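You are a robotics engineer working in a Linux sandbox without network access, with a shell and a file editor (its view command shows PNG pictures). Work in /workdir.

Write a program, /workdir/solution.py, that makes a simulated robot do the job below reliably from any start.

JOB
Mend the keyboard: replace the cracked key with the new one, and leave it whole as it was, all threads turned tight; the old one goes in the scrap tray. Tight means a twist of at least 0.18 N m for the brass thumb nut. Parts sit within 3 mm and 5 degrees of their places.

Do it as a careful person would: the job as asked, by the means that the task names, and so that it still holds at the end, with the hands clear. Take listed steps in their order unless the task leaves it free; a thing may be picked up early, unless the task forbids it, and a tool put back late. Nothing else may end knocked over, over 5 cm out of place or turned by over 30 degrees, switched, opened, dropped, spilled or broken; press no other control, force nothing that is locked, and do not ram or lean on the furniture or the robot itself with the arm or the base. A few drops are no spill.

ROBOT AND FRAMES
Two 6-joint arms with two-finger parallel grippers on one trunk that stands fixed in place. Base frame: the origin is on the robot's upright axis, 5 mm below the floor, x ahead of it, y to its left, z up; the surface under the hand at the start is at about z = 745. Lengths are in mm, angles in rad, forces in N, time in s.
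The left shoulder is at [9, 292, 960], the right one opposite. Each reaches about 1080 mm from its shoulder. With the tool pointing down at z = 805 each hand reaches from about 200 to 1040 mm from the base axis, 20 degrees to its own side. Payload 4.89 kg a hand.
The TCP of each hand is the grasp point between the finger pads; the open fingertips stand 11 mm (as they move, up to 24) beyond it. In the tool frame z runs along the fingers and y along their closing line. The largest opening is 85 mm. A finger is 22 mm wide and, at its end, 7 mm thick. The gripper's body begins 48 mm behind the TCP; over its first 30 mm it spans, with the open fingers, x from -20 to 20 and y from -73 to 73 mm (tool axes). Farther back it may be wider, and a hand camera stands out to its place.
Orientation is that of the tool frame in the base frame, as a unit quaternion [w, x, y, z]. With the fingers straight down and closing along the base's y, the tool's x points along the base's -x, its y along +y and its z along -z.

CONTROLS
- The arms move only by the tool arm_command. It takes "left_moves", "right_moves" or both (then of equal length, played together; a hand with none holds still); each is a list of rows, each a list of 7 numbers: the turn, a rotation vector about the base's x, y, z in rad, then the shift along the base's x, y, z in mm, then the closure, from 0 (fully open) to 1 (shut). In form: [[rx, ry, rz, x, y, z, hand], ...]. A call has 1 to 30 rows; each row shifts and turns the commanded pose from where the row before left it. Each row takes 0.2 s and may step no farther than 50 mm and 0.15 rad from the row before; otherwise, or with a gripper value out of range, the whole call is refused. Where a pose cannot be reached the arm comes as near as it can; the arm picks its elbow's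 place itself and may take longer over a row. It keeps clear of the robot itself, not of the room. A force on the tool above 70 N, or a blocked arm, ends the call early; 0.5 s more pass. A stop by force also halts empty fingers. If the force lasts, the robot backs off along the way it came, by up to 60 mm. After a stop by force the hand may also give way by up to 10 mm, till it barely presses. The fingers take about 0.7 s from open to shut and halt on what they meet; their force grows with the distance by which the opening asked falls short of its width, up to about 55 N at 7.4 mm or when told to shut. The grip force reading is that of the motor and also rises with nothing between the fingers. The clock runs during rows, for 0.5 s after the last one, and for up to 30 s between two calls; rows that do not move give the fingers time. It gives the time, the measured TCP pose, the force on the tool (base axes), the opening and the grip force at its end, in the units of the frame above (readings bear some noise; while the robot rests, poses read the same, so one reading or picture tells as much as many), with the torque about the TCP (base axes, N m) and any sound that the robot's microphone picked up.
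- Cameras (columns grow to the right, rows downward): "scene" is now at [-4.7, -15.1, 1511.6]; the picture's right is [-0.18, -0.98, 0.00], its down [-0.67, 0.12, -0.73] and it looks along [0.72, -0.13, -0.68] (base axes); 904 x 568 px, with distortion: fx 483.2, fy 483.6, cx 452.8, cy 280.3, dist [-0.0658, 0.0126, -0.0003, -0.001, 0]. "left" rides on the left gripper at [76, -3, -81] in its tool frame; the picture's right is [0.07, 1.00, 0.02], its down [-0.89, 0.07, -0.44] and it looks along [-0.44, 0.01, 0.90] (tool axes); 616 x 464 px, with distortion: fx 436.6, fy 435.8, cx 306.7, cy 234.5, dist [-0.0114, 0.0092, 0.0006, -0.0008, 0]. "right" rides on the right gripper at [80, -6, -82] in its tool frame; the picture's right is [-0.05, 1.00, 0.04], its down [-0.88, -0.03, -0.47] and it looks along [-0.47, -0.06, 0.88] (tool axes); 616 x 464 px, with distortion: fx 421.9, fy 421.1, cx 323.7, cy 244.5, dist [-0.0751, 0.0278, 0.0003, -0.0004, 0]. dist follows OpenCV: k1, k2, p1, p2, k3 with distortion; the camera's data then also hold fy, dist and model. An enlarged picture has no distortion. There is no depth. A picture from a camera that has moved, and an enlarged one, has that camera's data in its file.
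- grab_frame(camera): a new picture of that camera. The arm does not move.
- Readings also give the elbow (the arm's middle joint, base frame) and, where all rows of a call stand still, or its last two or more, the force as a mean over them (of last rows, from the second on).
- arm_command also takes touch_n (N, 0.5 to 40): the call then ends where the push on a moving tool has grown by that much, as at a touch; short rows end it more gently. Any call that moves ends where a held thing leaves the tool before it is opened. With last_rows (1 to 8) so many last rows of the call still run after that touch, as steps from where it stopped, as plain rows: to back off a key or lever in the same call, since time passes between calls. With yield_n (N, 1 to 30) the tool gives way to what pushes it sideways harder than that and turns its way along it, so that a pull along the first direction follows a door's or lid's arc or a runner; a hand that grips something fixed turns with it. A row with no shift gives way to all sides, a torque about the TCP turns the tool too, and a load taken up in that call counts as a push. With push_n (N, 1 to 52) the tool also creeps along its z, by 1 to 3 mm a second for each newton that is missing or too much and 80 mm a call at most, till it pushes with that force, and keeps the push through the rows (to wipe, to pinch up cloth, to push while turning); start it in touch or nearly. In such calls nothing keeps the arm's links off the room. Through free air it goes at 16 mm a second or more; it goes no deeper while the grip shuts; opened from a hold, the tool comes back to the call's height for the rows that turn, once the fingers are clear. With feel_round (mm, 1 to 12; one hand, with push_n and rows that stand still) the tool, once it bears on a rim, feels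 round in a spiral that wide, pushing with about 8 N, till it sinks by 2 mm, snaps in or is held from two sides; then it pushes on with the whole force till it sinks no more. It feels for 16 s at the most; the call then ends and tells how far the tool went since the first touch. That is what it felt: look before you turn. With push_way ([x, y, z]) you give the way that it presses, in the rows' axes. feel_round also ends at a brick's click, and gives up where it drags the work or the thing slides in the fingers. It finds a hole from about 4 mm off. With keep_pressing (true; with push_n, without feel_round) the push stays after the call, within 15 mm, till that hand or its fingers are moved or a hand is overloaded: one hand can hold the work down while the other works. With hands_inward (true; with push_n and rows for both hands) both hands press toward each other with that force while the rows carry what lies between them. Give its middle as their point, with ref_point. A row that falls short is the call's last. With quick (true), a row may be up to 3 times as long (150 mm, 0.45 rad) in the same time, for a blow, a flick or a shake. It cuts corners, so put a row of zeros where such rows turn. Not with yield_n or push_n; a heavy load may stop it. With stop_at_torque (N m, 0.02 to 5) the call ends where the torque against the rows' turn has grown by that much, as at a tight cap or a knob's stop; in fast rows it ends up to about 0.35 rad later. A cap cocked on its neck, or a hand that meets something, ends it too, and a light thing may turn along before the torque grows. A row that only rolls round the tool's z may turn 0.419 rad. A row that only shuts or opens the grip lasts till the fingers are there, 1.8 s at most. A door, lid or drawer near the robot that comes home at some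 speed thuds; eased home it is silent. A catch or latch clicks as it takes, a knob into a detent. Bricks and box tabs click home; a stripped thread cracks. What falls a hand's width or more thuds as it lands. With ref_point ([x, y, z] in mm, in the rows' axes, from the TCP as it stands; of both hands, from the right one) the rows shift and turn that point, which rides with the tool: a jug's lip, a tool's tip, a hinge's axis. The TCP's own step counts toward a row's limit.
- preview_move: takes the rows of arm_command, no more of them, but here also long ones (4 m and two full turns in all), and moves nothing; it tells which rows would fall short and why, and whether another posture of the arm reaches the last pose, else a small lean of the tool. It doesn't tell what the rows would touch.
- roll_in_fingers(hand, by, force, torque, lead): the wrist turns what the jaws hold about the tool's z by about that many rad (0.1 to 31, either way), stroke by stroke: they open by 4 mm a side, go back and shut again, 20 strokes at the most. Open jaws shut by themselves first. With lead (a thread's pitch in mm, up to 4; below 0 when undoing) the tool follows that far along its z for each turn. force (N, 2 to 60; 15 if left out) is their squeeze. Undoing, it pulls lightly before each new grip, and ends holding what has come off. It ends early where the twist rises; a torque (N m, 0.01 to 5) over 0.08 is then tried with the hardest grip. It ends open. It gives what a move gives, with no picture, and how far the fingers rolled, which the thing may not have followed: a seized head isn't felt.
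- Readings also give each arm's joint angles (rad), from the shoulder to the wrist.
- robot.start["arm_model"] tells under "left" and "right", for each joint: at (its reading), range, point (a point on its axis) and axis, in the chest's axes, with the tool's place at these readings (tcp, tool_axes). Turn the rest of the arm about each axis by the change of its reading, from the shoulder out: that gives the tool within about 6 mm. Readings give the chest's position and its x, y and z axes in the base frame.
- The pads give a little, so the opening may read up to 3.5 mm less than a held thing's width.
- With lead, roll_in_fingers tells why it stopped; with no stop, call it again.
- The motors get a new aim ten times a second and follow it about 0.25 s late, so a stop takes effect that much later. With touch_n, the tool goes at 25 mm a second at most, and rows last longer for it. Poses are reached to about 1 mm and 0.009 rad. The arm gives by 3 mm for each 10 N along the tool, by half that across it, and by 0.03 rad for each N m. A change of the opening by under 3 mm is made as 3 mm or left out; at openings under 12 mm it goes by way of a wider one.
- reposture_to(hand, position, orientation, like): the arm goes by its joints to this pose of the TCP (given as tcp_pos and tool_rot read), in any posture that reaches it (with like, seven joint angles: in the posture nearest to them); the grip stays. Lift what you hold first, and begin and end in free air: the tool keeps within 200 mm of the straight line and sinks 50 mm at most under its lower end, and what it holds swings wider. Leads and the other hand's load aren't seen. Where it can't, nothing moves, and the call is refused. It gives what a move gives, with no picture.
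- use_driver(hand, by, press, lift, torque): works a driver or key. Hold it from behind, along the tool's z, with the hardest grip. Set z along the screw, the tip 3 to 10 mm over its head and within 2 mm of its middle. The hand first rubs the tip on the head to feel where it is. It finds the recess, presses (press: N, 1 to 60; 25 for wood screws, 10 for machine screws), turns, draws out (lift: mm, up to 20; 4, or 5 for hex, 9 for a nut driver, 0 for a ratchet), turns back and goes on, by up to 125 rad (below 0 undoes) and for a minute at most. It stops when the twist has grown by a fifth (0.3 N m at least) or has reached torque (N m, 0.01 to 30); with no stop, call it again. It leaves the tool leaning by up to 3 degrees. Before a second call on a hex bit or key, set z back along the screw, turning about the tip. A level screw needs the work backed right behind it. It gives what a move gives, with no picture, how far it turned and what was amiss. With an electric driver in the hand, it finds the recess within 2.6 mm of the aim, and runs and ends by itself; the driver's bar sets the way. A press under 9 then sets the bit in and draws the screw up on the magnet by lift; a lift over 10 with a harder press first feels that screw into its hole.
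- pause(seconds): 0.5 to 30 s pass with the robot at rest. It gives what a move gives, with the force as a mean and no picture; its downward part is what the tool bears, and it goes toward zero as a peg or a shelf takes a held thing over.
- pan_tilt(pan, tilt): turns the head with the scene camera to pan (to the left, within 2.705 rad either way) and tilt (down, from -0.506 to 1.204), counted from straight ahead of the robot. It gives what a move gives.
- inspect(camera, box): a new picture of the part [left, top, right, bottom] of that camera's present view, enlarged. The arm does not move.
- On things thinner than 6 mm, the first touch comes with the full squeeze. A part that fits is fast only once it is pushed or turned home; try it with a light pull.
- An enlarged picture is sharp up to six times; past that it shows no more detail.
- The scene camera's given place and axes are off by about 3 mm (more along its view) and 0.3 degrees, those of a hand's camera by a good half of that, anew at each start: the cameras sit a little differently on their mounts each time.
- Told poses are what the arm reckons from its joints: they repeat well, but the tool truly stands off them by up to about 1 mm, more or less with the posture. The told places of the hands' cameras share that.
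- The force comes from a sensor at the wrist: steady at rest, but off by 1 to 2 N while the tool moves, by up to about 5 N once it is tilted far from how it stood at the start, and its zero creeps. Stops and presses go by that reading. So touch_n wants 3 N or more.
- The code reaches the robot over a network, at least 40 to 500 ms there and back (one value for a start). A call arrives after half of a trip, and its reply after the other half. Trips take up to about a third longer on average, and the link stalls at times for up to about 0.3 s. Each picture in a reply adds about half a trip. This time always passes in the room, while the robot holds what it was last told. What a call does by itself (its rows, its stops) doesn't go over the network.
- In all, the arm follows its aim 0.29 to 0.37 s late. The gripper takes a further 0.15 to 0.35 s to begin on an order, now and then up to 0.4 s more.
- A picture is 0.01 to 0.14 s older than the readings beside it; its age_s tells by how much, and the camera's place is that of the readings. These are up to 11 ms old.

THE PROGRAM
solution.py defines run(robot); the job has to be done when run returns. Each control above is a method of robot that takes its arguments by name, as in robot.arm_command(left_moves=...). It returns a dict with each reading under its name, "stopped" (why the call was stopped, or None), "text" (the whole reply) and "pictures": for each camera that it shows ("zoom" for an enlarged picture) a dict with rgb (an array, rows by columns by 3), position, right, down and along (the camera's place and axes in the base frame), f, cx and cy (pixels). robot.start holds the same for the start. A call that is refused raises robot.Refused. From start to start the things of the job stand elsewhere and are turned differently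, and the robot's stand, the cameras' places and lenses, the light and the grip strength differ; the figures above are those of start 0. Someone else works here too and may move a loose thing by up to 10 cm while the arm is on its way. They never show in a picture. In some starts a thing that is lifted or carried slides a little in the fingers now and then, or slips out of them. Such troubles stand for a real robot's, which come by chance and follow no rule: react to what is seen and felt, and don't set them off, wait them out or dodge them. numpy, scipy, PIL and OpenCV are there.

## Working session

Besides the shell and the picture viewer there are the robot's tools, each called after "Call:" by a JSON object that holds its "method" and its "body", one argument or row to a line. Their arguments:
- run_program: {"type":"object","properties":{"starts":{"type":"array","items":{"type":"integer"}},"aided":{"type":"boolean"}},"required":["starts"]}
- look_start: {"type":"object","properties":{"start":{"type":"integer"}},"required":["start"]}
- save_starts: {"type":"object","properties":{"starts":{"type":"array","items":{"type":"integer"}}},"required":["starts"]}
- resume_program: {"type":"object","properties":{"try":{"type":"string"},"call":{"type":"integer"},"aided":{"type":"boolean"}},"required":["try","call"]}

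Start 0 reads:
time: 0.0
left_tcp_pos: [554.5, 80.1, 1070.2]
left_tool_rot: [0.0, 0.0, 1.0, -0.001]
left_ft_force: [0.1, -0.1, 0.2]
left_moment: [0.02, 0.01, 0.0]
left_gripper_width: 85.1
left_gripper_force: 0.1
left_joint angles: [0.377, 0.232, 0.0, 1.497, 1.73, 1.571, 0.377]
left_elbow: [148.0, 377.9, 1374.1]
right_tcp_pos: [517.5, -412.9, 1075.7]
right_tool_rot: [0.0, 0.0, 1.0, 0.0]
right_ft_force: [0.0, -0.2, 0.2]
right_moment: [0.02, 0.0, 0.01]
right_gripper_width: 85.1
right_gripper_force: 0.0
right_joint angles: [-0.283, -0.117, 0.0, 1.852, 1.737, 1.571, -0.281]
right_elbow: [14.9, -400.1, 1382.0]
chest position: [0.1, -0.2, 960.0]
chest axes: [[1.0, 0.0, 0.0], [0.0, 1.0, 0.0], [0.0, 0.0, 1.0]]
head pan, tilt: [-0.183, 0.754]
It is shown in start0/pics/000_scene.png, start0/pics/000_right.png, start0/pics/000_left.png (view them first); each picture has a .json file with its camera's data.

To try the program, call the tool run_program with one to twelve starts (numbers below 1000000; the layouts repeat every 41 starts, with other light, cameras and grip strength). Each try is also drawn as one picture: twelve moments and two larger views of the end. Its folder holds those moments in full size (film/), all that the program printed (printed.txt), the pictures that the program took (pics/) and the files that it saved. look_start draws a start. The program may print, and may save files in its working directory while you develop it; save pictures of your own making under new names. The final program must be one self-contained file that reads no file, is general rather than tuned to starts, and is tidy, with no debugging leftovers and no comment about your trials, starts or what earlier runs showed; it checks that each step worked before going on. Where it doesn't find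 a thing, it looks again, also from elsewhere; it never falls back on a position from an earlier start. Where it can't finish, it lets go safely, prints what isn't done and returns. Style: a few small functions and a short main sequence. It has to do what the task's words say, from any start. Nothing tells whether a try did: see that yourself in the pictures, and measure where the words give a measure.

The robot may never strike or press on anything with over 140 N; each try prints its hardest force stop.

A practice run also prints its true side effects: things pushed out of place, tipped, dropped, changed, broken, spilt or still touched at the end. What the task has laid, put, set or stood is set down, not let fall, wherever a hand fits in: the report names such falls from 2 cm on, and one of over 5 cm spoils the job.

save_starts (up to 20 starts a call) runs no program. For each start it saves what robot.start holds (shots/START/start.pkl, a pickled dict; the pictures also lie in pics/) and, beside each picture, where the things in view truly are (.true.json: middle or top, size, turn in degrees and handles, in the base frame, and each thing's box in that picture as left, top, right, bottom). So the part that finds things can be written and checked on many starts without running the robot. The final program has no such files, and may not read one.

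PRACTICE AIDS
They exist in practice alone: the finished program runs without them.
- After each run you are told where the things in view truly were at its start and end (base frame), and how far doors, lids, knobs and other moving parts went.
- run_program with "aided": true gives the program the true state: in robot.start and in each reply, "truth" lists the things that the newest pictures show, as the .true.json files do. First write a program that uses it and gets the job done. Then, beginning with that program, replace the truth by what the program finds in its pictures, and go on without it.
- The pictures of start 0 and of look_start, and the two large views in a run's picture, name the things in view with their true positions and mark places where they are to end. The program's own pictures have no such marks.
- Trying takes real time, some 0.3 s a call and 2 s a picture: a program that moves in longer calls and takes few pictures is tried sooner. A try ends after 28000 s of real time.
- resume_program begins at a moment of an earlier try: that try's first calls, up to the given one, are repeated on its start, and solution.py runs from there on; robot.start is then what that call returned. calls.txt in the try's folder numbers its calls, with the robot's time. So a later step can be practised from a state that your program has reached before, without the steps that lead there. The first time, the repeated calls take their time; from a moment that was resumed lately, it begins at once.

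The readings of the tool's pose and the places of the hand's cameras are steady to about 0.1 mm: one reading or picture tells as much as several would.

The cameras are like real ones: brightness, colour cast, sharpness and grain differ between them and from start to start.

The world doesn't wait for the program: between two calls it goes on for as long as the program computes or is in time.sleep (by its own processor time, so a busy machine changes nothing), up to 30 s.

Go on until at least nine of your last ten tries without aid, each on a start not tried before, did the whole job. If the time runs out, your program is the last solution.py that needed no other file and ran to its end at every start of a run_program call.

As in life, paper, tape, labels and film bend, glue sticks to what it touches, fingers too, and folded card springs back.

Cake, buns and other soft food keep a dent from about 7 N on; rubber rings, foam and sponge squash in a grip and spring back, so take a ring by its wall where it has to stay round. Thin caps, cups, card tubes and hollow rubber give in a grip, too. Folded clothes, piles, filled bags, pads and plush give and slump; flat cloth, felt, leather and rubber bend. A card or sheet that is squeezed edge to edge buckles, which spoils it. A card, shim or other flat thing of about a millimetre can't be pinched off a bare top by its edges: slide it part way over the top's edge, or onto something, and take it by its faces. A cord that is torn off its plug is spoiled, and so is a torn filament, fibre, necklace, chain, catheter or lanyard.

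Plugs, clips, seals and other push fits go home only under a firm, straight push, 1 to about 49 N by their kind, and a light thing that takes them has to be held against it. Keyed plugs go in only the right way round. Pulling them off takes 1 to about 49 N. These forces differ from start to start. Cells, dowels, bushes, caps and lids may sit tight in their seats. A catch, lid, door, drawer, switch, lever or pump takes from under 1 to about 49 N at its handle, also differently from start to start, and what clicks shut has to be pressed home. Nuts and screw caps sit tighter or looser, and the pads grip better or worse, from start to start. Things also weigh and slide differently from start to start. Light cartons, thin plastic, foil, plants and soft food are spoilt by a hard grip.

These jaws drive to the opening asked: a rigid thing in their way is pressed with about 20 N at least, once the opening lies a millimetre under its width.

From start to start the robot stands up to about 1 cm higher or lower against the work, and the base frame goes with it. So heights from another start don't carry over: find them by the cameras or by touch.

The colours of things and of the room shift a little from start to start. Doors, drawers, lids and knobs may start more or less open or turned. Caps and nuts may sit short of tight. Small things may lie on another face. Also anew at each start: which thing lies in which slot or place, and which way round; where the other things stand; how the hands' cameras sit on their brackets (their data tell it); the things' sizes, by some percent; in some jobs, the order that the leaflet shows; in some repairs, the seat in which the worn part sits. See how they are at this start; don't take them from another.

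```bash
cd /workdir && ls -laR . | head -50 && cat start0/pics/*.json; nproc; python3 -V
```

```text
.:
total 16
drwxr-xr-x  4 agent agent 4096 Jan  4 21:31 .
drwxr-xr-x 22 root  root  4096 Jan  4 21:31 ..
drwxr-xr-x  2 agent agent 4096 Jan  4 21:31 pics
drwxr-xr-x  3 agent agent 4096 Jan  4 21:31 start0

./pics:
total 8
drwxr-xr-x 2 agent agent 4096 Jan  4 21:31 .
drwxr-xr-x 4 agent agent 4096 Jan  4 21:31 ..

./start0:
total 12
drwxr-xr-x 3 agent agent 4096 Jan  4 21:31 .
drwxr-xr-x 4 agent agent 4096 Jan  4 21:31 ..
drwxr-xr-x 2 agent agent 4096 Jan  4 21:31 pics

./start0/pics:
total 1308
drwxr-xr-x 2 agent agent   4096 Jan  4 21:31 .
drwxr-xr-x 3 agent agent   4096 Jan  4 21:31 ..
-rw-r--r-- 1 agent agent    275 Jan  1  1970 000_left.json
-rw-r--r-- 1 agent agent 353780 Jan  1  1970 000_left.png
-rw-r--r-- 1 agent agent    278 Jan  1  1970 000_right.json
-rw-r--r-- 1 agent agent 363817 Jan  1  1970 000_right.png
-rw-r--r-- 1 agent agent    275 Jan  1  1970 000_scene.json
-rw-r--r-- 1 agent agent 594875 Jan  1  1970 000_scene.png
{"position": [479.5, 76.3, 1150.8], "right": [-0.0654, 0.9976, -0.0243], "down": [0.8946, 0.0694, 0.4415], "along": [0.4422, 0.0071, -0.8969], "f": 436.6, "cx": 306.7, "cy": 234.5, "fy": 435.8, "dist": [-0.0114, 0.0092, 0.0006, -0.0008, 0], "model": "radial", "age_s": 0.026}{"position": [436.4, -419.2, 1157.3], "right": [0.0542, 0.9979, -0.0357], "down": [0.8838, -0.0314, 0.4668], "along": [0.4647, -0.0569, -0.8837], "f": 421.9, "cx": 323.7, "cy": 244.5, "fy": 421.1, "dist": [-0.0751, 0.0278, 0.0003, -0.0004, 0], "model": "radial", "age_s": 0.053}{"position": [-4.7, -15.1, 1511.6], "right": [-0.1822, -0.9833, 0.0], "down": [-0.6732, 0.1248, -0.7288], "along": [0.7166, -0.1328, -0.6847], "f": 483.2, "cx": 452.8, "cy": 280.3, "fy": 483.6, "dist":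 [-0.0658, 0.0126, -0.0003, -0.001, 0], "model": "radial", "age_s": 0.028}2
Python 3.13.15
```

View /workdir/start0/pics/000_scene.png

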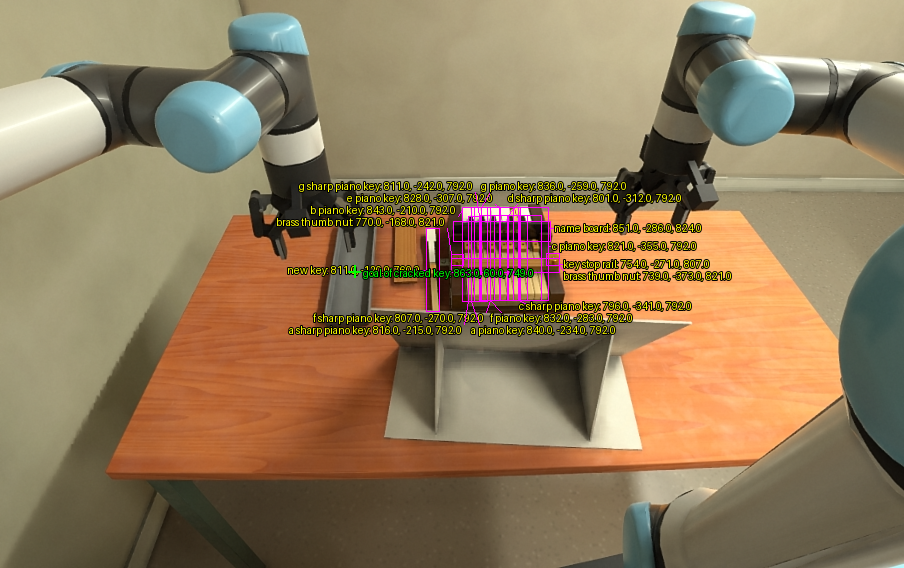

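View /workdir/start0/pics/000_right.png

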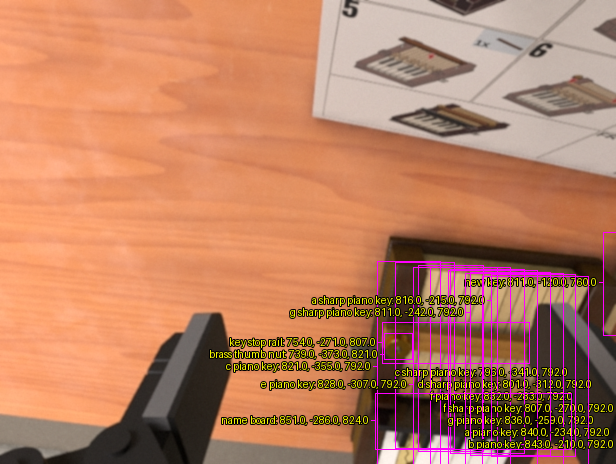

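View /workdir/start0/pics/000_left.png

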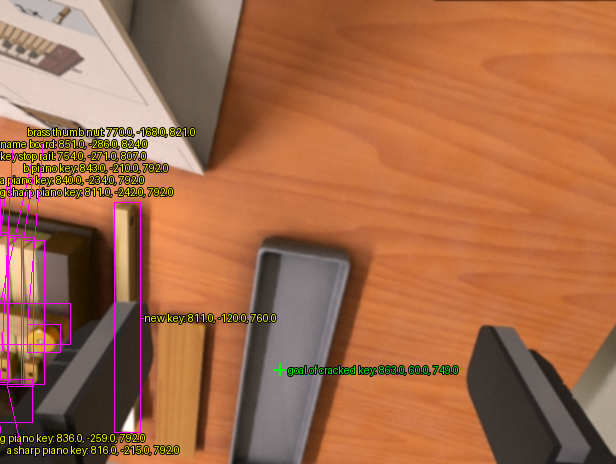

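Call:
{"method": "save_starts", "body": {
  "starts": [0,1,2,3,4,5,6,7,8,9,10,11,12,13,14,15,16,17,18,19]
}}

```text
shots/0: start.pkl, pics/000_scene.true.json, pics/000_right.true.json, pics/000_left.true.json
shots/1: start.pkl, pics/000_scene.true.json, pics/000_right.true.json, pics/000_left.true.json
shots/2: start.pkl, pics/000_scene.true.json, pics/000_right.true.json, pics/000_left.true.json
shots/3: start.pkl, pics/000_scene.true.json, pics/000_right.true.json, pics/000_left.true.json
shots/4: start.pkl, pics/000_scene.true.json, pics/000_right.true.json, pics/000_left.true.json
shots/5: start.pkl, pics/000_scene.true.json, pics/000_right.true.json, pics/000_left.true.json
shots/6: start.pkl, pics/000_scene.true.json, pics/000_right.true.json, pics/000_left.true.json
shots/7: start.pkl, pics/000_scene.true.json, pics/000_right.true.json, pics/000_left.true.json
shots/8: start.pkl, pics/000_scene.true.json, pics/000_right.true.json, pics/000_left.true.json
shots/9: start.pkl, pics/000_scene.true.json, pics/000_right.true.json, pics/000_left.true.json
shots/10: start.pkl, pics/000_scene.true.json, pics/000_right.true.json, pics/000_left.true.json
shots/11: start.pkl, pics/000_scene.true.json, pics/000_right.true.json, pics/000_left.true.json
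shots/12: start.pkl, pics/000_scene.true.json, pics/000_right.true.json, pics/000_left.true.json
shots/13: start.pkl, pics/000_scene.true.json, pics/000_right.true.json, pics/000_left.true.json
shots/14: start.pkl, pics/000_scene.true.json, pics/000_right.true.json, pics/000_left.true.json
shots/15: start.pkl, pics/000_scene.true.json, pics/000_right.true.json, pics/000_left.true.json
shots/16: start.pkl, pics/000_scene.true.json, pics/000_right.true.json, pics/000_left.true.json
shots/17: start.pkl, pics/000_scene.true.json, pics/000_right.true.json, pics/000_left.true.json
shots/18: start.pkl, pics/000_scene.true.json, pics/000_right.true.json, pics/000_left.true.json
shots/19: start.pkl, pics/000_scene.true.json, pics/000_right.true.json, pics/000_left.true.json
```

```bash
cd /workdir && ls -R shots | head -30; cat shots/0/pics/*scene*.true.json
```

```text
shots:
0
1
10
11
12
13
14
15
16
17
18
19
2
3
4
5
6
7
8
9

shots/0:
pics
start.pkl

shots/0/pics:
000_left.json
000_left.png
000_left.true.json
{"time_s": 0.0, "things": [{"name": "c piano key", "centre": [821.0, -355.0, 792.0], "size": [23.0, 313.0, 31.0], "yaw": 81.0, "tilt": 0, "foot_top_z": [776.0, 807.0], "box": [518, 207, 548, 300]}, {"name": "c sharp piano key", "centre": [796.0, -341.0, 792.0], "size": [13.0, 260.0, 32.0], "yaw": 81.0, "tilt": 0, "foot_top_z": [776.0, 808.0], "box": [519, 215, 541, 300]}, {"name": "new key", "centre": [811.0, -120.0, 760.0], "size": [23.0, 313.0, 31.0], "yaw": 84.0, "tilt": 0, "foot_top_z": [745.0, 776.0], "box": [426, 228, 439, 311]}, {"name": "d sharp piano key", "centre": [801.0, -312.0, 792.0], "size": [13.0, 260.0, 32.0], "yaw": 81.0, "tilt": 0, "foot_top_z": [776.0, 808.0], "box": [508, 215, 527, 300]}, {"name": "e piano key", "centre": [828.0, -307.0, 792.0], "size":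 [23.0, 313.0, 31.0], "yaw": 81.0, "tilt": 0, "foot_top_z": [776.0, 807.0], "box": [499, 207, 520, 300]}, {"name": "f piano key", "centre": [832.0, -283.0, 792.0], "size": [23.0, 313.0, 31.0], "yaw": 81.0, "tilt": 0, "foot_top_z": [776.0, 807.0], "box": [490, 207, 513, 300]}, {"name": "f sharp piano key", "centre": [807.0, -270.0, 792.0], "size": [13.0, 260.0, 32.0], "yaw": 81.0, "tilt": 0, "foot_top_z": [776.0, 808.0], "box": [490, 215, 507, 300]}, {"name": "g piano key", "centre": [836.0, -259.0, 792.0], "size": [23.0, 313.0, 31.0], "yaw": 81.0, "tilt": 0, "foot_top_z": [776.0, 807.0], "box": [481, 207, 500, 300]}, {"name": "g sharp piano key", "centre": [811.0, -242.0, 792.0], "size": [13.0, 260.0, 32.0], "yaw": 81.0, "tilt": 0, "foot_top_z": [776.0, 808.0], "box": [479, 215, 494, 300]}, {"name": "a piano key", "centre": [840.0, -234.0, 792.0], "size": [23.0, 313.0, 31.0], "yaw": 81.0, "tilt": 0, "foot_top_z": [776.0, 807.0], "box": [471, 207, 487, 301]}, {"name": "a sharp piano key", "centre": [816.0, -215.0, 792.0], "size": [13.0, 260.0, 32.0], "yaw": 81.0, "tilt": 0, "foot_top_z": [776.0, 808.0], "box": [468, 216, 480, 301]}, {"name": "b piano key", "centre": [843.0, -210.0, 792.0], "size": [23.0, 313.0, 31.0], "yaw": 81.0, "tilt": 0, "foot_top_z": [776.0, 807.0], "box": [462, 207, 474, 301]}, {"name": "key stop rail", "centre": [754.0, -271.0, 807.0], "size": [235.0, 25.0, 12.0], "yaw": 81.0, "tilt": 0, "foot_top_z": [801.0, 813.0], "box": [451, 258, 559, 272]}, {"name": "name board", "centre": [851.0, -286.0, 824.0], "size": [222.0, 8.0, 47.0], "yaw": 81.0, "tilt": 0, "foot_top_z": [801.0, 848.0], "box": [453, 221, 550, 241]}, {"name": "brass thumb nut", "centre": [739.0, -373.0, 821.0], "size": [25.0, 25.0, 15.0], "yaw": 81.0, "tilt": 0, "foot_top_z": [813.0, 828.0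], "box": [546, 253, 559, 265]}, {"name": "brass thumb nut", "centre": [770.0, -168.0, 821.0], "size": [25.0, 25.0, 15.0], "yaw": 81.0, "tilt": 0, "foot_top_z": [813.0, 828.0], "box": [451, 254, 463, 265]}]}
```

```bash
cd /workdir && cat > /tmp/m.py <<'E'
import json,pickle
from PIL import Image
for s in range(20):
    d={}
    for c in ['scene','left','right']:
        j=json.load(open(f'shots/{s}/pics/000_{c}.true.json'))
        for t in j['things']: d[t['name']+str(t['centre'][1] if 'nut' in t['name'] else '')]=t
    st=pickle.load(open(f'shots/{s}/start.pkl','rb'))
    print(s, 'missing',[k for k in 'cdefgab' if k+' piano key' not in d], st['left_tcp_pos'],st['right_tcp_pos'],st.get('head pan, tilt'), [k for k in j if k not in ('things','time_s')])
    for k,t in d.items():
        if 'piano key' not in k or k in('c piano key','b piano key'): print('   ',k,t['centre'],t['size'],t['yaw'],t['tilt'],t['foot_top_z'])
print(st.keys()); print(st['text']); print(st['arm_model']); print({k:v for k,v in st['pictures']['left'].items() if k!='rgb'})
for k in range(2):
  W=Image.new('RGB',(904*2,568*3))
  for i in range(6):
    W.paste(Image.open(f'shots/{k*6+i}/pics/000_scene.png'),(904*(i%2),568*(i//2)))
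  W.save(f'/tmp/m{k}.png')
E
python3 /tmp/m.py
```

```text
0 missing ['d'] [554.5, 80.1, 1070.2] [517.5, -412.9, 1075.7] [-0.183, 0.754] []
    c piano key [821.0, -355.0, 792.0] [23.0, 313.0, 31.0] 81.0 0 [776.0, 807.0]
    new key [811.0, -120.0, 760.0] [23.0, 313.0, 31.0] 84.0 0 [745.0, 776.0]
    b piano key [843.0, -210.0, 792.0] [23.0, 313.0, 31.0] 81.0 0 [776.0, 807.0]
    key stop rail [754.0, -271.0, 807.0] [235.0, 25.0, 12.0] 81.0 0 [801.0, 813.0]
    name board [851.0, -286.0, 824.0] [222.0, 8.0, 47.0] 81.0 0 [801.0, 848.0]
    brass thumb nut-373.0 [739.0, -373.0, 821.0] [25.0, 25.0, 15.0] 81.0 0 [813.0, 828.0]
    brass thumb nut-168.0 [770.0, -168.0, 821.0] [25.0, 25.0, 15.0] 81.0 0 [813.0, 828.0]
1 missing ['d'] [557.6, 62.1, 1081.0] [585.0, -468.3, 1096.2] [-0.031, 0.784] []
    c piano key [857.0, -274.0, 790.0] [22.0, 292.0, 29.0] 102.0 0 [775.0, 804.0]
    new key [891.0, -24.0, 771.0] [22.0, 292.0, 29.0] -89.0 2 [751.0, 791.0]
    b piano key [829.0, -140.0, 790.0] [22.0, 292.0, 29.0] 102.0 0 [775.0, 804.0]
    key stop rail [771.0, -222.0, 804.0] [219.0, 23.0, 12.0] 102.0 0 [798.0, 810.0]
    name board [860.0, -203.0, 820.0] [208.0, 8.0, 44.0] 102.0 0 [798.0, 842.0]
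    brass thumb nut-317.0 [791.0, -317.0, 817.0] [23.0, 23.0, 14.0] 102.0 0 [810.0, 824.0]
    brass thumb nut-127.0 [751.0, -127.0, 817.0] [23.0, 23.0, 14.0] 102.0 0 [810.0, 824.0]
2 missing ['d'] [524.4, 290.5, 1035.9] [524.4, -197.9, 1097.4] [-0.103, 0.944] []
    c piano key [488.0, 159.0, 792.0] [24.0, 323.0, 32.0] -79.0 0 [776.0, 808.0]
    new key [540.0, -94.0, 759.0] [24.0, 323.0, 32.0] 103.0 0 [743.0, 776.0]
    b piano key [515.0, 10.0, 792.0] [24.0, 323.0, 32.0] -79.0 0 [776.0, 808.0]
    key stop rail [581.0, 99.0, 808.0] [242.0, 26.0, 13.0] -79.0 0 [801.0, 814.0]
    name board [482.0, 81.0, 825.0] [230.0, 9.0, 48.0] -79.0 0 [801.0, 850.0]
    brass thumb nut205.0 [562.0, 205.0, 822.0] [26.0, 26.0, 15.0] -79.0 0 [814.0, 829.0]
    brass thumb nut-6.0 [601.0, -6.0, 822.0] [26.0, 26.0, 15.0] -79.0 0 [814.0, 829.0]
3 missing ['d'] [542.7, 141.3, 1115.3] [613.6, -294.3, 1120.0] [-0.045, 0.806] []
    c piano key [795.0, -196.0, 790.0] [24.0, 325.0, 32.0] 97.0 0 [774.0, 806.0]
    new key [720.0, 69.0, 766.0] [24.0, 325.0, 32.0] 109.0 5 [741.0, 791.0]
    b piano key [778.0, -45.0, 790.0] [24.0, 325.0, 32.0] 97.0 0 [774.0, 806.0]
    key stop rail [705.0, -129.0, 806.0] [244.0, 26.0, 13.0] 97.0 0 [799.0, 812.0]
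    name board [806.0, -118.0, 824.0] [231.0, 9.0, 49.0] 97.0 0 [799.0, 848.0]
    brass thumb nut-237.0 [718.0, -237.0, 820.0] [26.0, 26.0, 15.0] 97.0 0 [812.0, 827.0]
    brass thumb nut-22.0 [693.0, -22.0, 820.0] [26.0, 26.0, 15.0] 97.0 0 [812.0, 827.0]
4 missing ['d'] [551.1, 98.8, 1053.5] [609.2, -387.8, 1113.3] [-0.03, 0.787] []
    c piano key [860.0, -209.0, 783.0] [22.0, 303.0, 30.0] 102.0 0 [768.0, 799.0]
    new key [850.0, 80.0, 765.0] [22.0, 303.0, 30.0] 90.0 0 [750.0, 780.0]
    b piano key [831.0, -70.0, 783.0] [22.0, 303.0, 30.0] 102.0 0 [768.0, 799.0]
    key stop rail [771.0, -155.0, 799.0] [227.0, 24.0, 12.0] 102.0 0 [793.0, 805.0]
    name board [864.0, -136.0, 815.0] [215.0, 8.0, 45.0] 102.0 0 [793.0, 838.0]
    brass thumb nut-254.0 [792.0, -254.0, 812.0] [24.0, 24.0, 14.0] 102.0 0 [805.0, 819.0]
    brass thumb nut-57.0 [751.0, -57.0, 812.0] [24.0, 24.0, 14.0] 102.0 0 [805.0, 819.0]
5 missing ['d'] [647.4, 295.8, 1098.2] [585.6, -256.1, 1100.4] [-0.042, 0.894] []
    c piano key [562.0, 151.0, 784.0] [23.0, 308.0, 31.0] -77.0 0 [769.0, 799.0]
    new key [607.0, -84.0, 753.0] [23.0, 308.0, 31.0] -84.0 0 [738.0, 769.0]
    b piano key [593.0, 11.0, 784.0] [23.0, 308.0, 31.0] -77.0 0 [769.0, 799.0]
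    key stop rail [653.0, 98.0, 799.0] [231.0, 25.0, 12.0] -77.0 0 [793.0, 805.0]
    name board [559.0, 77.0, 816.0] [219.0, 8.0, 46.0] -77.0 0 [793.0, 839.0]
    brass thumb nut198.0 [631.0, 198.0, 813.0] [25.0, 25.0, 14.0] -77.0 0 [805.0, 820.0]
    brass thumb nut-2.0 [676.0, -2.0, 813.0] [25.0, 25.0, 14.0] -77.0 0 [805.0, 820.0]
6 missing ['d'] [618.9, 244.1, 1016.8] [654.8, -275.1, 1078.0] [-0.237, 0.867] []
    c piano key [656.0, 99.0, 781.0] [21.0, 282.0, 28.0] -92.0 0 [767.0, 795.0]
    new key [602.0, -125.0, 753.0] [21.0, 282.0, 28.0] -91.0 0 [739.0, 767.0]
    b piano key [652.0, -33.0, 781.0] [21.0, 282.0, 28.0] -92.0 0 [767.0, 795.0]
    key stop rail [725.0, 31.0, 795.0] [211.0, 22.0, 11.0] -92.0 0 [789.0, 801.0]
    name board [637.0, 34.0, 810.0] [200.0, 7.0, 42.0] -92.0 0 [789.0, 831.0]
    brass thumb nut125.0 [728.0, 125.0, 807.0] [23.0, 23.0, 13.0] -92.0 0 [801.0, 814.0]
    brass thumb nut-62.0 [722.0, -62.0, 807.0] [23.0, 23.0, 13.0] -92.0 0 [801.0, 814.0]
7 missing ['d'] [557.9, 47.7, 1045.1] [625.8, -470.2, 1027.4] [-0.316, 0.845] []
    c piano key [739.0, -126.0, 779.0] [21.0, 288.0, 29.0] -125.0 0 [765.0, 794.0]
    new key [651.0, -374.0, 759.0] [21.0, 288.0, 29.0] -136.0 4 [736.0, 781.0]
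    b piano key [662.0, -238.0, 779.0] [21.0, 288.0, 29.0] -125.0 0 [765.0, 794.0]
    key stop rail [760.0, -223.0, 794.0] [216.0, 23.0, 11.0] -125.0 0 [788.0, 799.0]
    name board [686.0, -172.0, 810.0] [205.0, 8.0, 43.0] -125.0 0 [788.0, 831.0]
    brass thumb nut-144.0 [814.0, -144.0, 806.0] [23.0, 23.0, 13.0] -125.0 0 [799.0, 813.0]
    brass thumb nut-302.0 [706.0, -302.0, 806.0] [23.0, 23.0, 13.0] -125.0 0 [799.0, 813.0]
8 missing ['d'] [640.2, 479.0, 1103.0] [587.1, -187.5, 1116.7] [-0.017, 0.873] []
    c piano key [635.0, 215.0, 791.0] [21.0, 288.0, 29.0] -102.0 0 [777.0, 806.0]
    new key [690.0, -31.0, 774.0] [21.0, 288.0, 29.0] 69.0 0 [760.0, 788.0]
    b piano key [607.0, 84.0, 791.0] [21.0, 288.0, 29.0] -102.0 0 [777.0, 806.0]
    key stop rail [692.0, 134.0, 806.0] [216.0, 23.0, 11.0] -102.0 0 [800.0, 811.0]
    name board [604.0, 153.0, 821.0] [204.0, 8.0, 43.0] -102.0 0 [800.0, 843.0]
    brass thumb nut228.0 [711.0, 228.0, 818.0] [23.0, 23.0, 13.0] -102.0 0 [811.0, 825.0]
    brass thumb nut41.0 [672.0, 41.0, 818.0] [23.0, 23.0, 13.0] -102.0 0 [811.0, 825.0]
9 missing ['d'] [547.4, 120.0, 1016.4] [615.0, -315.9, 1085.4] [0.049, 0.82] []
    c piano key [787.0, -243.0, 788.0] [24.0, 326.0, 32.0] 80.0 0 [772.0, 805.0]
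    new key [693.0, 49.0, 769.0] [24.0, 326.0, 32.0] -101.0 0 [753.0, 785.0]
    b piano key [813.0, -93.0, 788.0] [24.0, 326.0, 32.0] 80.0 0 [772.0, 805.0]
    key stop rail [720.0, -154.0, 805.0] [244.0, 26.0, 13.0] 80.0 0 [798.0, 811.0]
    name board [820.0, -171.0, 822.0] [231.0, 9.0, 49.0] 80.0 0 [798.0, 847.0]
    brass thumb nut-261.0 [701.0, -261.0, 819.0] [26.0, 26.0, 15.0] 80.0 0 [811.0, 826.0]
    brass thumb nut-47.0 [738.0, -47.0, 819.0] [26.0, 26.0, 15.0] 80.0 0 [811.0, 826.0]
10 missing ['d'] [533.3, 459.1, 1063.0] [620.7, -149.6, 1084.2] [0.091, 0.956] []
    c piano key [521.0, 245.0, 784.0] [22.0, 292.0, 29.0] -92.0 0 [769.0, 798.0]
    new key [504.0, -47.0, 766.0] [22.0, 292.0, 29.0] -94.0 0 [752.0, 781.0]
    b piano key [516.0, 109.0, 784.0] [22.0, 292.0, 29.0] -92.0 0 [769.0, 798.0]
    key stop rail [592.0, 174.0, 798.0] [219.0, 23.0, 12.0] -92.0 0 [793.0, 804.0]
    name board [501.0, 178.0, 814.0] [208.0, 8.0, 44.0] -92.0 0 [793.0, 836.0]
    brass thumb nut271.0 [595.0, 271.0, 811.0] [23.0, 23.0, 14.0] -92.0 0 [804.0, 818.0]
    brass thumb nut78.0 [588.0, 78.0, 811.0] [23.0, 23.0, 14.0] -92.0 0 [804.0, 818.0]
11 missing ['d'] [634.6, 488.0, 1076.8] [593.4, -86.1, 1073.3] [0.0, 0.956] []
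    c piano key [544.0, 230.0, 779.0] [22.0, 301.0, 30.0] -95.0 0 [764.0, 794.0]
    new key [492.0, -41.0, 757.0] [22.0, 301.0, 30.0] -97.0 3 [735.0, 779.0]
    b piano key [530.0, 90.0, 779.0] [22.0, 301.0, 30.0] -95.0 0 [764.0, 794.0]
    key stop rail [612.0, 153.0, 794.0] [226.0, 24.0, 12.0] -95.0 0 [788.0, 800.0]
    name board [519.0, 161.0, 810.0] [214.0, 8.0, 45.0] -95.0 0 [788.0, 833.0]
    brass thumb nut252.0 [622.0, 252.0, 807.0] [24.0, 24.0, 14.0] -95.0 0 [800.0, 814.0]
    brass thumb nut53.0 [603.0, 53.0, 807.0] [24.0, 24.0, 14.0] -95.0 0 [800.0, 814.0]
12 missing ['d'] [609.8, 380.1, 1052.9] [616.4, -126.7, 1060.8] [0.037, 0.956] []
    c piano key [488.0, 198.0, 776.0] [21.0, 283.0, 28.0] -76.0 0 [761.0, 790.0]
    new key [532.0, -88.0, 759.0] [21.0, 283.0, 28.0] 97.0 0 [745.0, 773.0]
    b piano key [521.0, 70.0, 776.0] [21.0, 283.0, 28.0] -76.0 0 [761.0, 790.0]
    key stop rail [574.0, 152.0, 790.0] [212.0, 23.0, 11.0] -76.0 0 [784.0, 795.0]
    name board [488.0, 130.0, 805.0] [201.0, 8.0, 42.0] -76.0 0 [784.0, 826.0]
    brass thumb nut243.0 [550.0, 243.0, 802.0] [23.0, 23.0, 13.0] -76.0 0 [795.0, 808.0]
    brass thumb nut61.0 [597.0, 61.0, 802.0] [23.0, 23.0, 13.0] -76.0 0 [795.0, 808.0]
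13 missing ['d'] [542.9, 388.7, 1062.8] [608.9, -123.0, 1026.1] [0.108, 0.866] []
    c piano key [610.0, 246.0, 780.0] [22.0, 298.0, 30.0] -79.0 0 [765.0, 794.0]
    new key [645.0, -17.0, 762.0] [22.0, 298.0, 30.0] 107.0 0 [747.0, 777.0]
    b piano key [637.0, 109.0, 780.0] [22.0, 298.0, 30.0] -79.0 0 [765.0, 794.0]
    key stop rail [697.0, 192.0, 794.0] [224.0, 24.0, 12.0] -79.0 0 [789.0, 800.0]
    name board [606.0, 174.0, 811.0] [212.0, 8.0, 45.0] -79.0 0 [789.0, 833.0]
    brass thumb nut289.0 [678.0, 289.0, 807.0] [24.0, 24.0, 14.0] -79.0 0 [800.0, 814.0]
    brass thumb nut95.0 [716.0, 95.0, 807.0] [24.0, 24.0, 14.0] -79.0 0 [800.0, 814.0]
14 missing ['d'] [656.4, 400.0, 1053.9] [640.5, -85.9, 1006.9] [0.089, 0.935] []
    c piano key [588.0, 249.0, 776.0] [22.0, 299.0, 30.0] -102.0 0 [762.0, 791.0]
    new key [513.0, -16.0, 759.0] [22.0, 299.0, 30.0] 90.0 0 [744.0, 773.0]
    b piano key [559.0, 112.0, 776.0] [22.0, 299.0, 30.0] -102.0 0 [762.0, 791.0]
    key stop rail [647.0, 165.0, 791.0] [224.0, 24.0, 12.0] -102.0 0 [785.0, 797.0]
    name board [556.0, 184.0, 808.0] [212.0, 8.0, 45.0] -102.0 0 [785.0, 830.0]
    brass thumb nut262.0 [667.0, 262.0, 804.0] [24.0, 24.0, 14.0] -102.0 0 [797.0, 811.0]
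    brass thumb nut68.0 [627.0, 68.0, 804.0] [24.0, 24.0, 14.0] -102.0 0 [797.0, 811.0]
15 missing ['d'] [508.3, 236.5, 1090.0] [641.6, -295.2, 1006.8] [0.185, 0.771] []
    c piano key [808.0, -57.0, 782.0] [24.0, 320.0, 32.0] 99.0 0 [766.0, 798.0]
    new key [723.0, 195.0, 763.0] [24.0, 320.0, 32.0] -79.0 0 [747.0, 779.0]
    b piano key [786.0, 91.0, 782.0] [24.0, 320.0, 32.0] 99.0 0 [766.0, 798.0]
    key stop rail [718.0, 5.0, 798.0] [240.0, 26.0, 13.0] 99.0 0 [792.0, 804.0]
    name board [816.0, 20.0, 815.0] [227.0, 9.0, 48.0] 99.0 0 [792.0, 839.0]
    brass thumb nut-100.0 [733.0, -100.0, 812.0] [26.0, 26.0, 15.0] 99.0 0 [804.0, 819.0]
    brass thumb nut110.0 [702.0, 110.0, 812.0] [26.0, 26.0, 15.0] 99.0 0 [804.0, 819.0]
16 missing ['d'] [534.9, 167.6, 1047.5] [540.7, -343.4, 1040.3] [-0.14, 0.653] []
    c piano key [858.0, -226.0, 785.0] [24.0, 319.0, 32.0] 81.0 0 [769.0, 801.0]
    new key [894.0, 2.0, 755.0] [24.0, 319.0, 32.0] -100.0 16 [736.0, 774.0]
    b piano key [880.0, -78.0, 785.0] [24.0, 319.0, 32.0] 81.0 0 [769.0, 801.0]
    key stop rail [789.0, -140.0, 801.0] [239.0, 25.0, 13.0] 81.0 0 [794.0, 807.0]
    name board [888.0, -155.0, 818.0] [227.0, 8.0, 48.0] 81.0 0 [794.0, 842.0]
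    brass thumb nut-245.0 [774.0, -245.0, 814.0] [26.0, 26.0, 15.0] 81.0 0 [807.0, 822.0]
    brass thumb nut-35.0 [805.0, -35.0, 814.0] [26.0, 26.0, 15.0] 81.0 0 [807.0, 822.0]
17 missing ['d'] [551.6, 99.2, 1069.6] [477.0, -384.9, 1086.5] [-0.122, 0.78] []
    c piano key [852.0, -351.0, 781.0] [21.0, 284.0, 28.0] 98.0 0 [767.0, 796.0]
    new key [828.0, -94.0, 765.0] [21.0, 284.0, 28.0] -106.0 0 [750.0, 779.0]
    b piano key [834.0, -219.0, 781.0] [21.0, 284.0, 28.0] 98.0 0 [767.0, 796.0]
    key stop rail [772.0, -294.0, 796.0] [213.0, 23.0, 11.0] 98.0 0 [790.0, 801.0]
    name board [860.0, -282.0, 811.0] [202.0, 8.0, 42.0] 98.0 0 [790.0, 832.0]
    brass thumb nut-387.0 [785.0, -387.0, 808.0] [23.0, 23.0, 13.0] 98.0 0 [801.0, 814.0]
    brass thumb nut-201.0 [760.0, -201.0, 808.0] [23.0, 23.0, 13.0] 98.0 0 [801.0, 814.0]
18 missing ['d'] [555.0, 76.1, 1030.9] [612.6, -356.7, 1074.5] [0.054, 0.775] []
    c piano key [839.0, -266.0, 782.0] [23.0, 305.0, 30.0] 76.0 0 [767.0, 797.0]
    new key [868.0, -22.0, 764.0] [23.0, 305.0, 30.0] 67.0 0 [749.0, 779.0]
    b piano key [874.0, -128.0, 782.0] [23.0, 305.0, 30.0] 76.0 0 [767.0, 797.0]
    key stop rail [782.0, -178.0, 797.0] [228.0, 24.0, 12.0] 76.0 0 [791.0, 803.0]
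    name board [874.0, -202.0, 814.0] [216.0, 8.0, 45.0] 76.0 0 [791.0, 837.0]
    brass thumb nut-276.0 [757.0, -276.0, 810.0] [24.0, 24.0, 14.0] 76.0 0 [803.0, 817.0]
    brass thumb nut-80.0 [807.0, -80.0, 810.0] [24.0, 24.0, 14.0] 76.0 0 [803.0, 817.0]
19 missing ['d'] [586.6, 119.2, 1033.0] [654.8, -295.5, 1086.1] [-0.031, 0.768] []
    c piano key [874.0, -188.0, 785.0] [22.0, 303.0, 30.0] 92.0 0 [770.0, 800.0]
    new key [738.0, 70.0, 767.0] [22.0, 303.0, 30.0] 89.0 0 [752.0, 782.0]
    b piano key [869.0, -47.0, 785.0] [22.0, 303.0, 30.0] 92.0 0 [770.0, 800.0]
    key stop rail [795.0, -120.0, 800.0] [227.0, 24.0, 12.0] 92.0 0 [794.0, 806.0]
    name board [889.0, -117.0, 817.0] [215.0, 8.0, 45.0] 92.0 0 [794.0, 840.0]
    brass thumb nut-221.0 [798.0, -221.0, 813.0] [24.0, 24.0, 14.0] 92.0 0 [806.0, 820.0]
    brass thumb nut-19.0 [791.0, -19.0, 813.0] [24.0, 24.0, 14.0] 92.0 0 [806.0, 820.0]
dict_keys(['stopped', 'text', 'time', 'left_tcp_pos', 'left_tool_rot', 'left_ft_force', 'left_moment', 'left_gripper_width', 'left_gripper_force', 'left_joint angles', 'left_elbow', 'right_tcp_pos', 'right_tool_rot', 'right_ft_force', 'right_moment', 'right_gripper_width', 'right_gripper_force', 'right_joint angles', 'right_elbow', 'chest position', 'chest axes', 'head pan, tilt', 'pictures', 'arm_model'])
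time: 0.0
left_tcp_pos: [586.6, 119.2, 1033.0]
left_tool_rot: [0.001, 0.0, 1.0, 0.0]
left_ft_force: [0.3, -0.1, 0.2]
left_moment: [0.01, 0.04, -0.01]
left_gripper_width: 85.1
left_gripper_force: 0.0
left_joint angles: [0.297, 0.265, 0.0, 1.552, 1.817, 1.571, 0.295]
left_elbow: [164.1, 381.0, 1370.0]
right_tcp_pos: [654.8, -295.5, 1086.1]
right_tool_rot: [0.0, 0.001, 1.0, 0.001]
right_ft_force: [0.0, -0.1, 0.0]
right_moment: [0.01, 0.0, 0.0]
right_gripper_width: 85.1
right_gripper_force: 0.0
right_joint angles: [-0.017, 0.244, 0.0, 1.438, 1.684, 1.569, -0.016]
right_elbow: [163.0, -415.1, 1372.1]
chest position: [0.1, -0.1, 960.0]
chest axes: [[1.0, 0.0002, 0.0], [-0.0002, 1.0, 0.0], [0.0, 0.0, 1.0]]
head pan, tilt: [-0.031, 0.768]
{'left': {'at': [0.29636, 0.26442, 0.00017, 1.55212, 1.81759, 1.57115, 0.29566], 'range': [[-2.96706, 2.96706], [-1.65806, 1.95477], [0.0, 0.0], [0.03491, 2.86234], [-1.15192, 4.76475], [-2.96706, 2.96706], [-3.05433, 3.05433]], 'point': [[60.0, 420.0, 0.0], [19.7, 288.0, 0.0], [19.7, 288.0, 0.0], [164.2, 380.9, 410.2], [527.8, 269.8, 314.8], [490.7, 148.3, 314.8], [586.5, 119.1, 214.9]], 'axis': [[0.0, 0.0, -1.0], [0.2921, 0.9564, 0.0], [0.0, 0.0, 0.0], [0.2921, 0.9564, 0.0], [-0.2921, -0.9564, 0.0], [0.9564, -0.2921, 0.0011], [-0.0011, 0.0, 1.0]], 'slides': [False, False, False, False, False, False, False], 'tcp': [586.6, 119.1, 72.9], 'tool_axes': [[-1.0, 0.0007, -0.0011], [0.0007, 1.0, 0.0], [0.0011, 0.0, -1.0]]}, 'right': {'at': [-0.01676, 0.24504, 0.0, 1.43902, 1.68424, 1.56975, -0.01553], 'range': [[-2.96706, 2.96706], [-1.65806, 1.95477], [0.0, 0.0], [0.03491, 2.86234], [-1.15192, 4.76475], [-2.96706, 2.96706], [-3.05433, 3.05433]], 'point': [[60.0, -420.0, 0.0], [62.3, -282.0, 0.0], [62.3, -282.0, 0.0], [163.2, -414.7, 412.3], [552.7,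 -421.2, 368.0], [554.8, -294.2, 368.0], [654.8, -295.8, 268.0]], 'axis': [[0.0, 0.0, 1.0], [0.0167, 0.9999, 0.0], [0.0, 0.0, 0.0], [0.0167, 0.9999, 0.0], [-0.0167, -0.9999, 0.0], [-0.9999, 0.0167, -0.0002], [0.0002, 0.001, -1.0]], 'slides': [False, False, False, False, False, False, False], 'tcp': [654.8, -295.7, 126.0], 'tool_axes': [[-1.0, 0.0011, -0.0002], [0.0011, 1.0, 0.001], [0.0002, 0.001, -1.0]]}}
{'position': array([ 509.6,  116.9, 1116.7]), 'right': array([-0.0635,  0.9975,  0.032 ]), 'down': array([0.9148, 0.0454, 0.4013]), 'along': array([ 0.3988,  0.0548, -0.9154]), 'f': 387.3, 'cx': 312.6, 'cy': 228.4, 'fy': 386.4, 'dist': array([-0.0122,  0.0069,  0.0006,  0.0006,  0.    ]), 'model': 'radial', 'age_s': 0.036}
```

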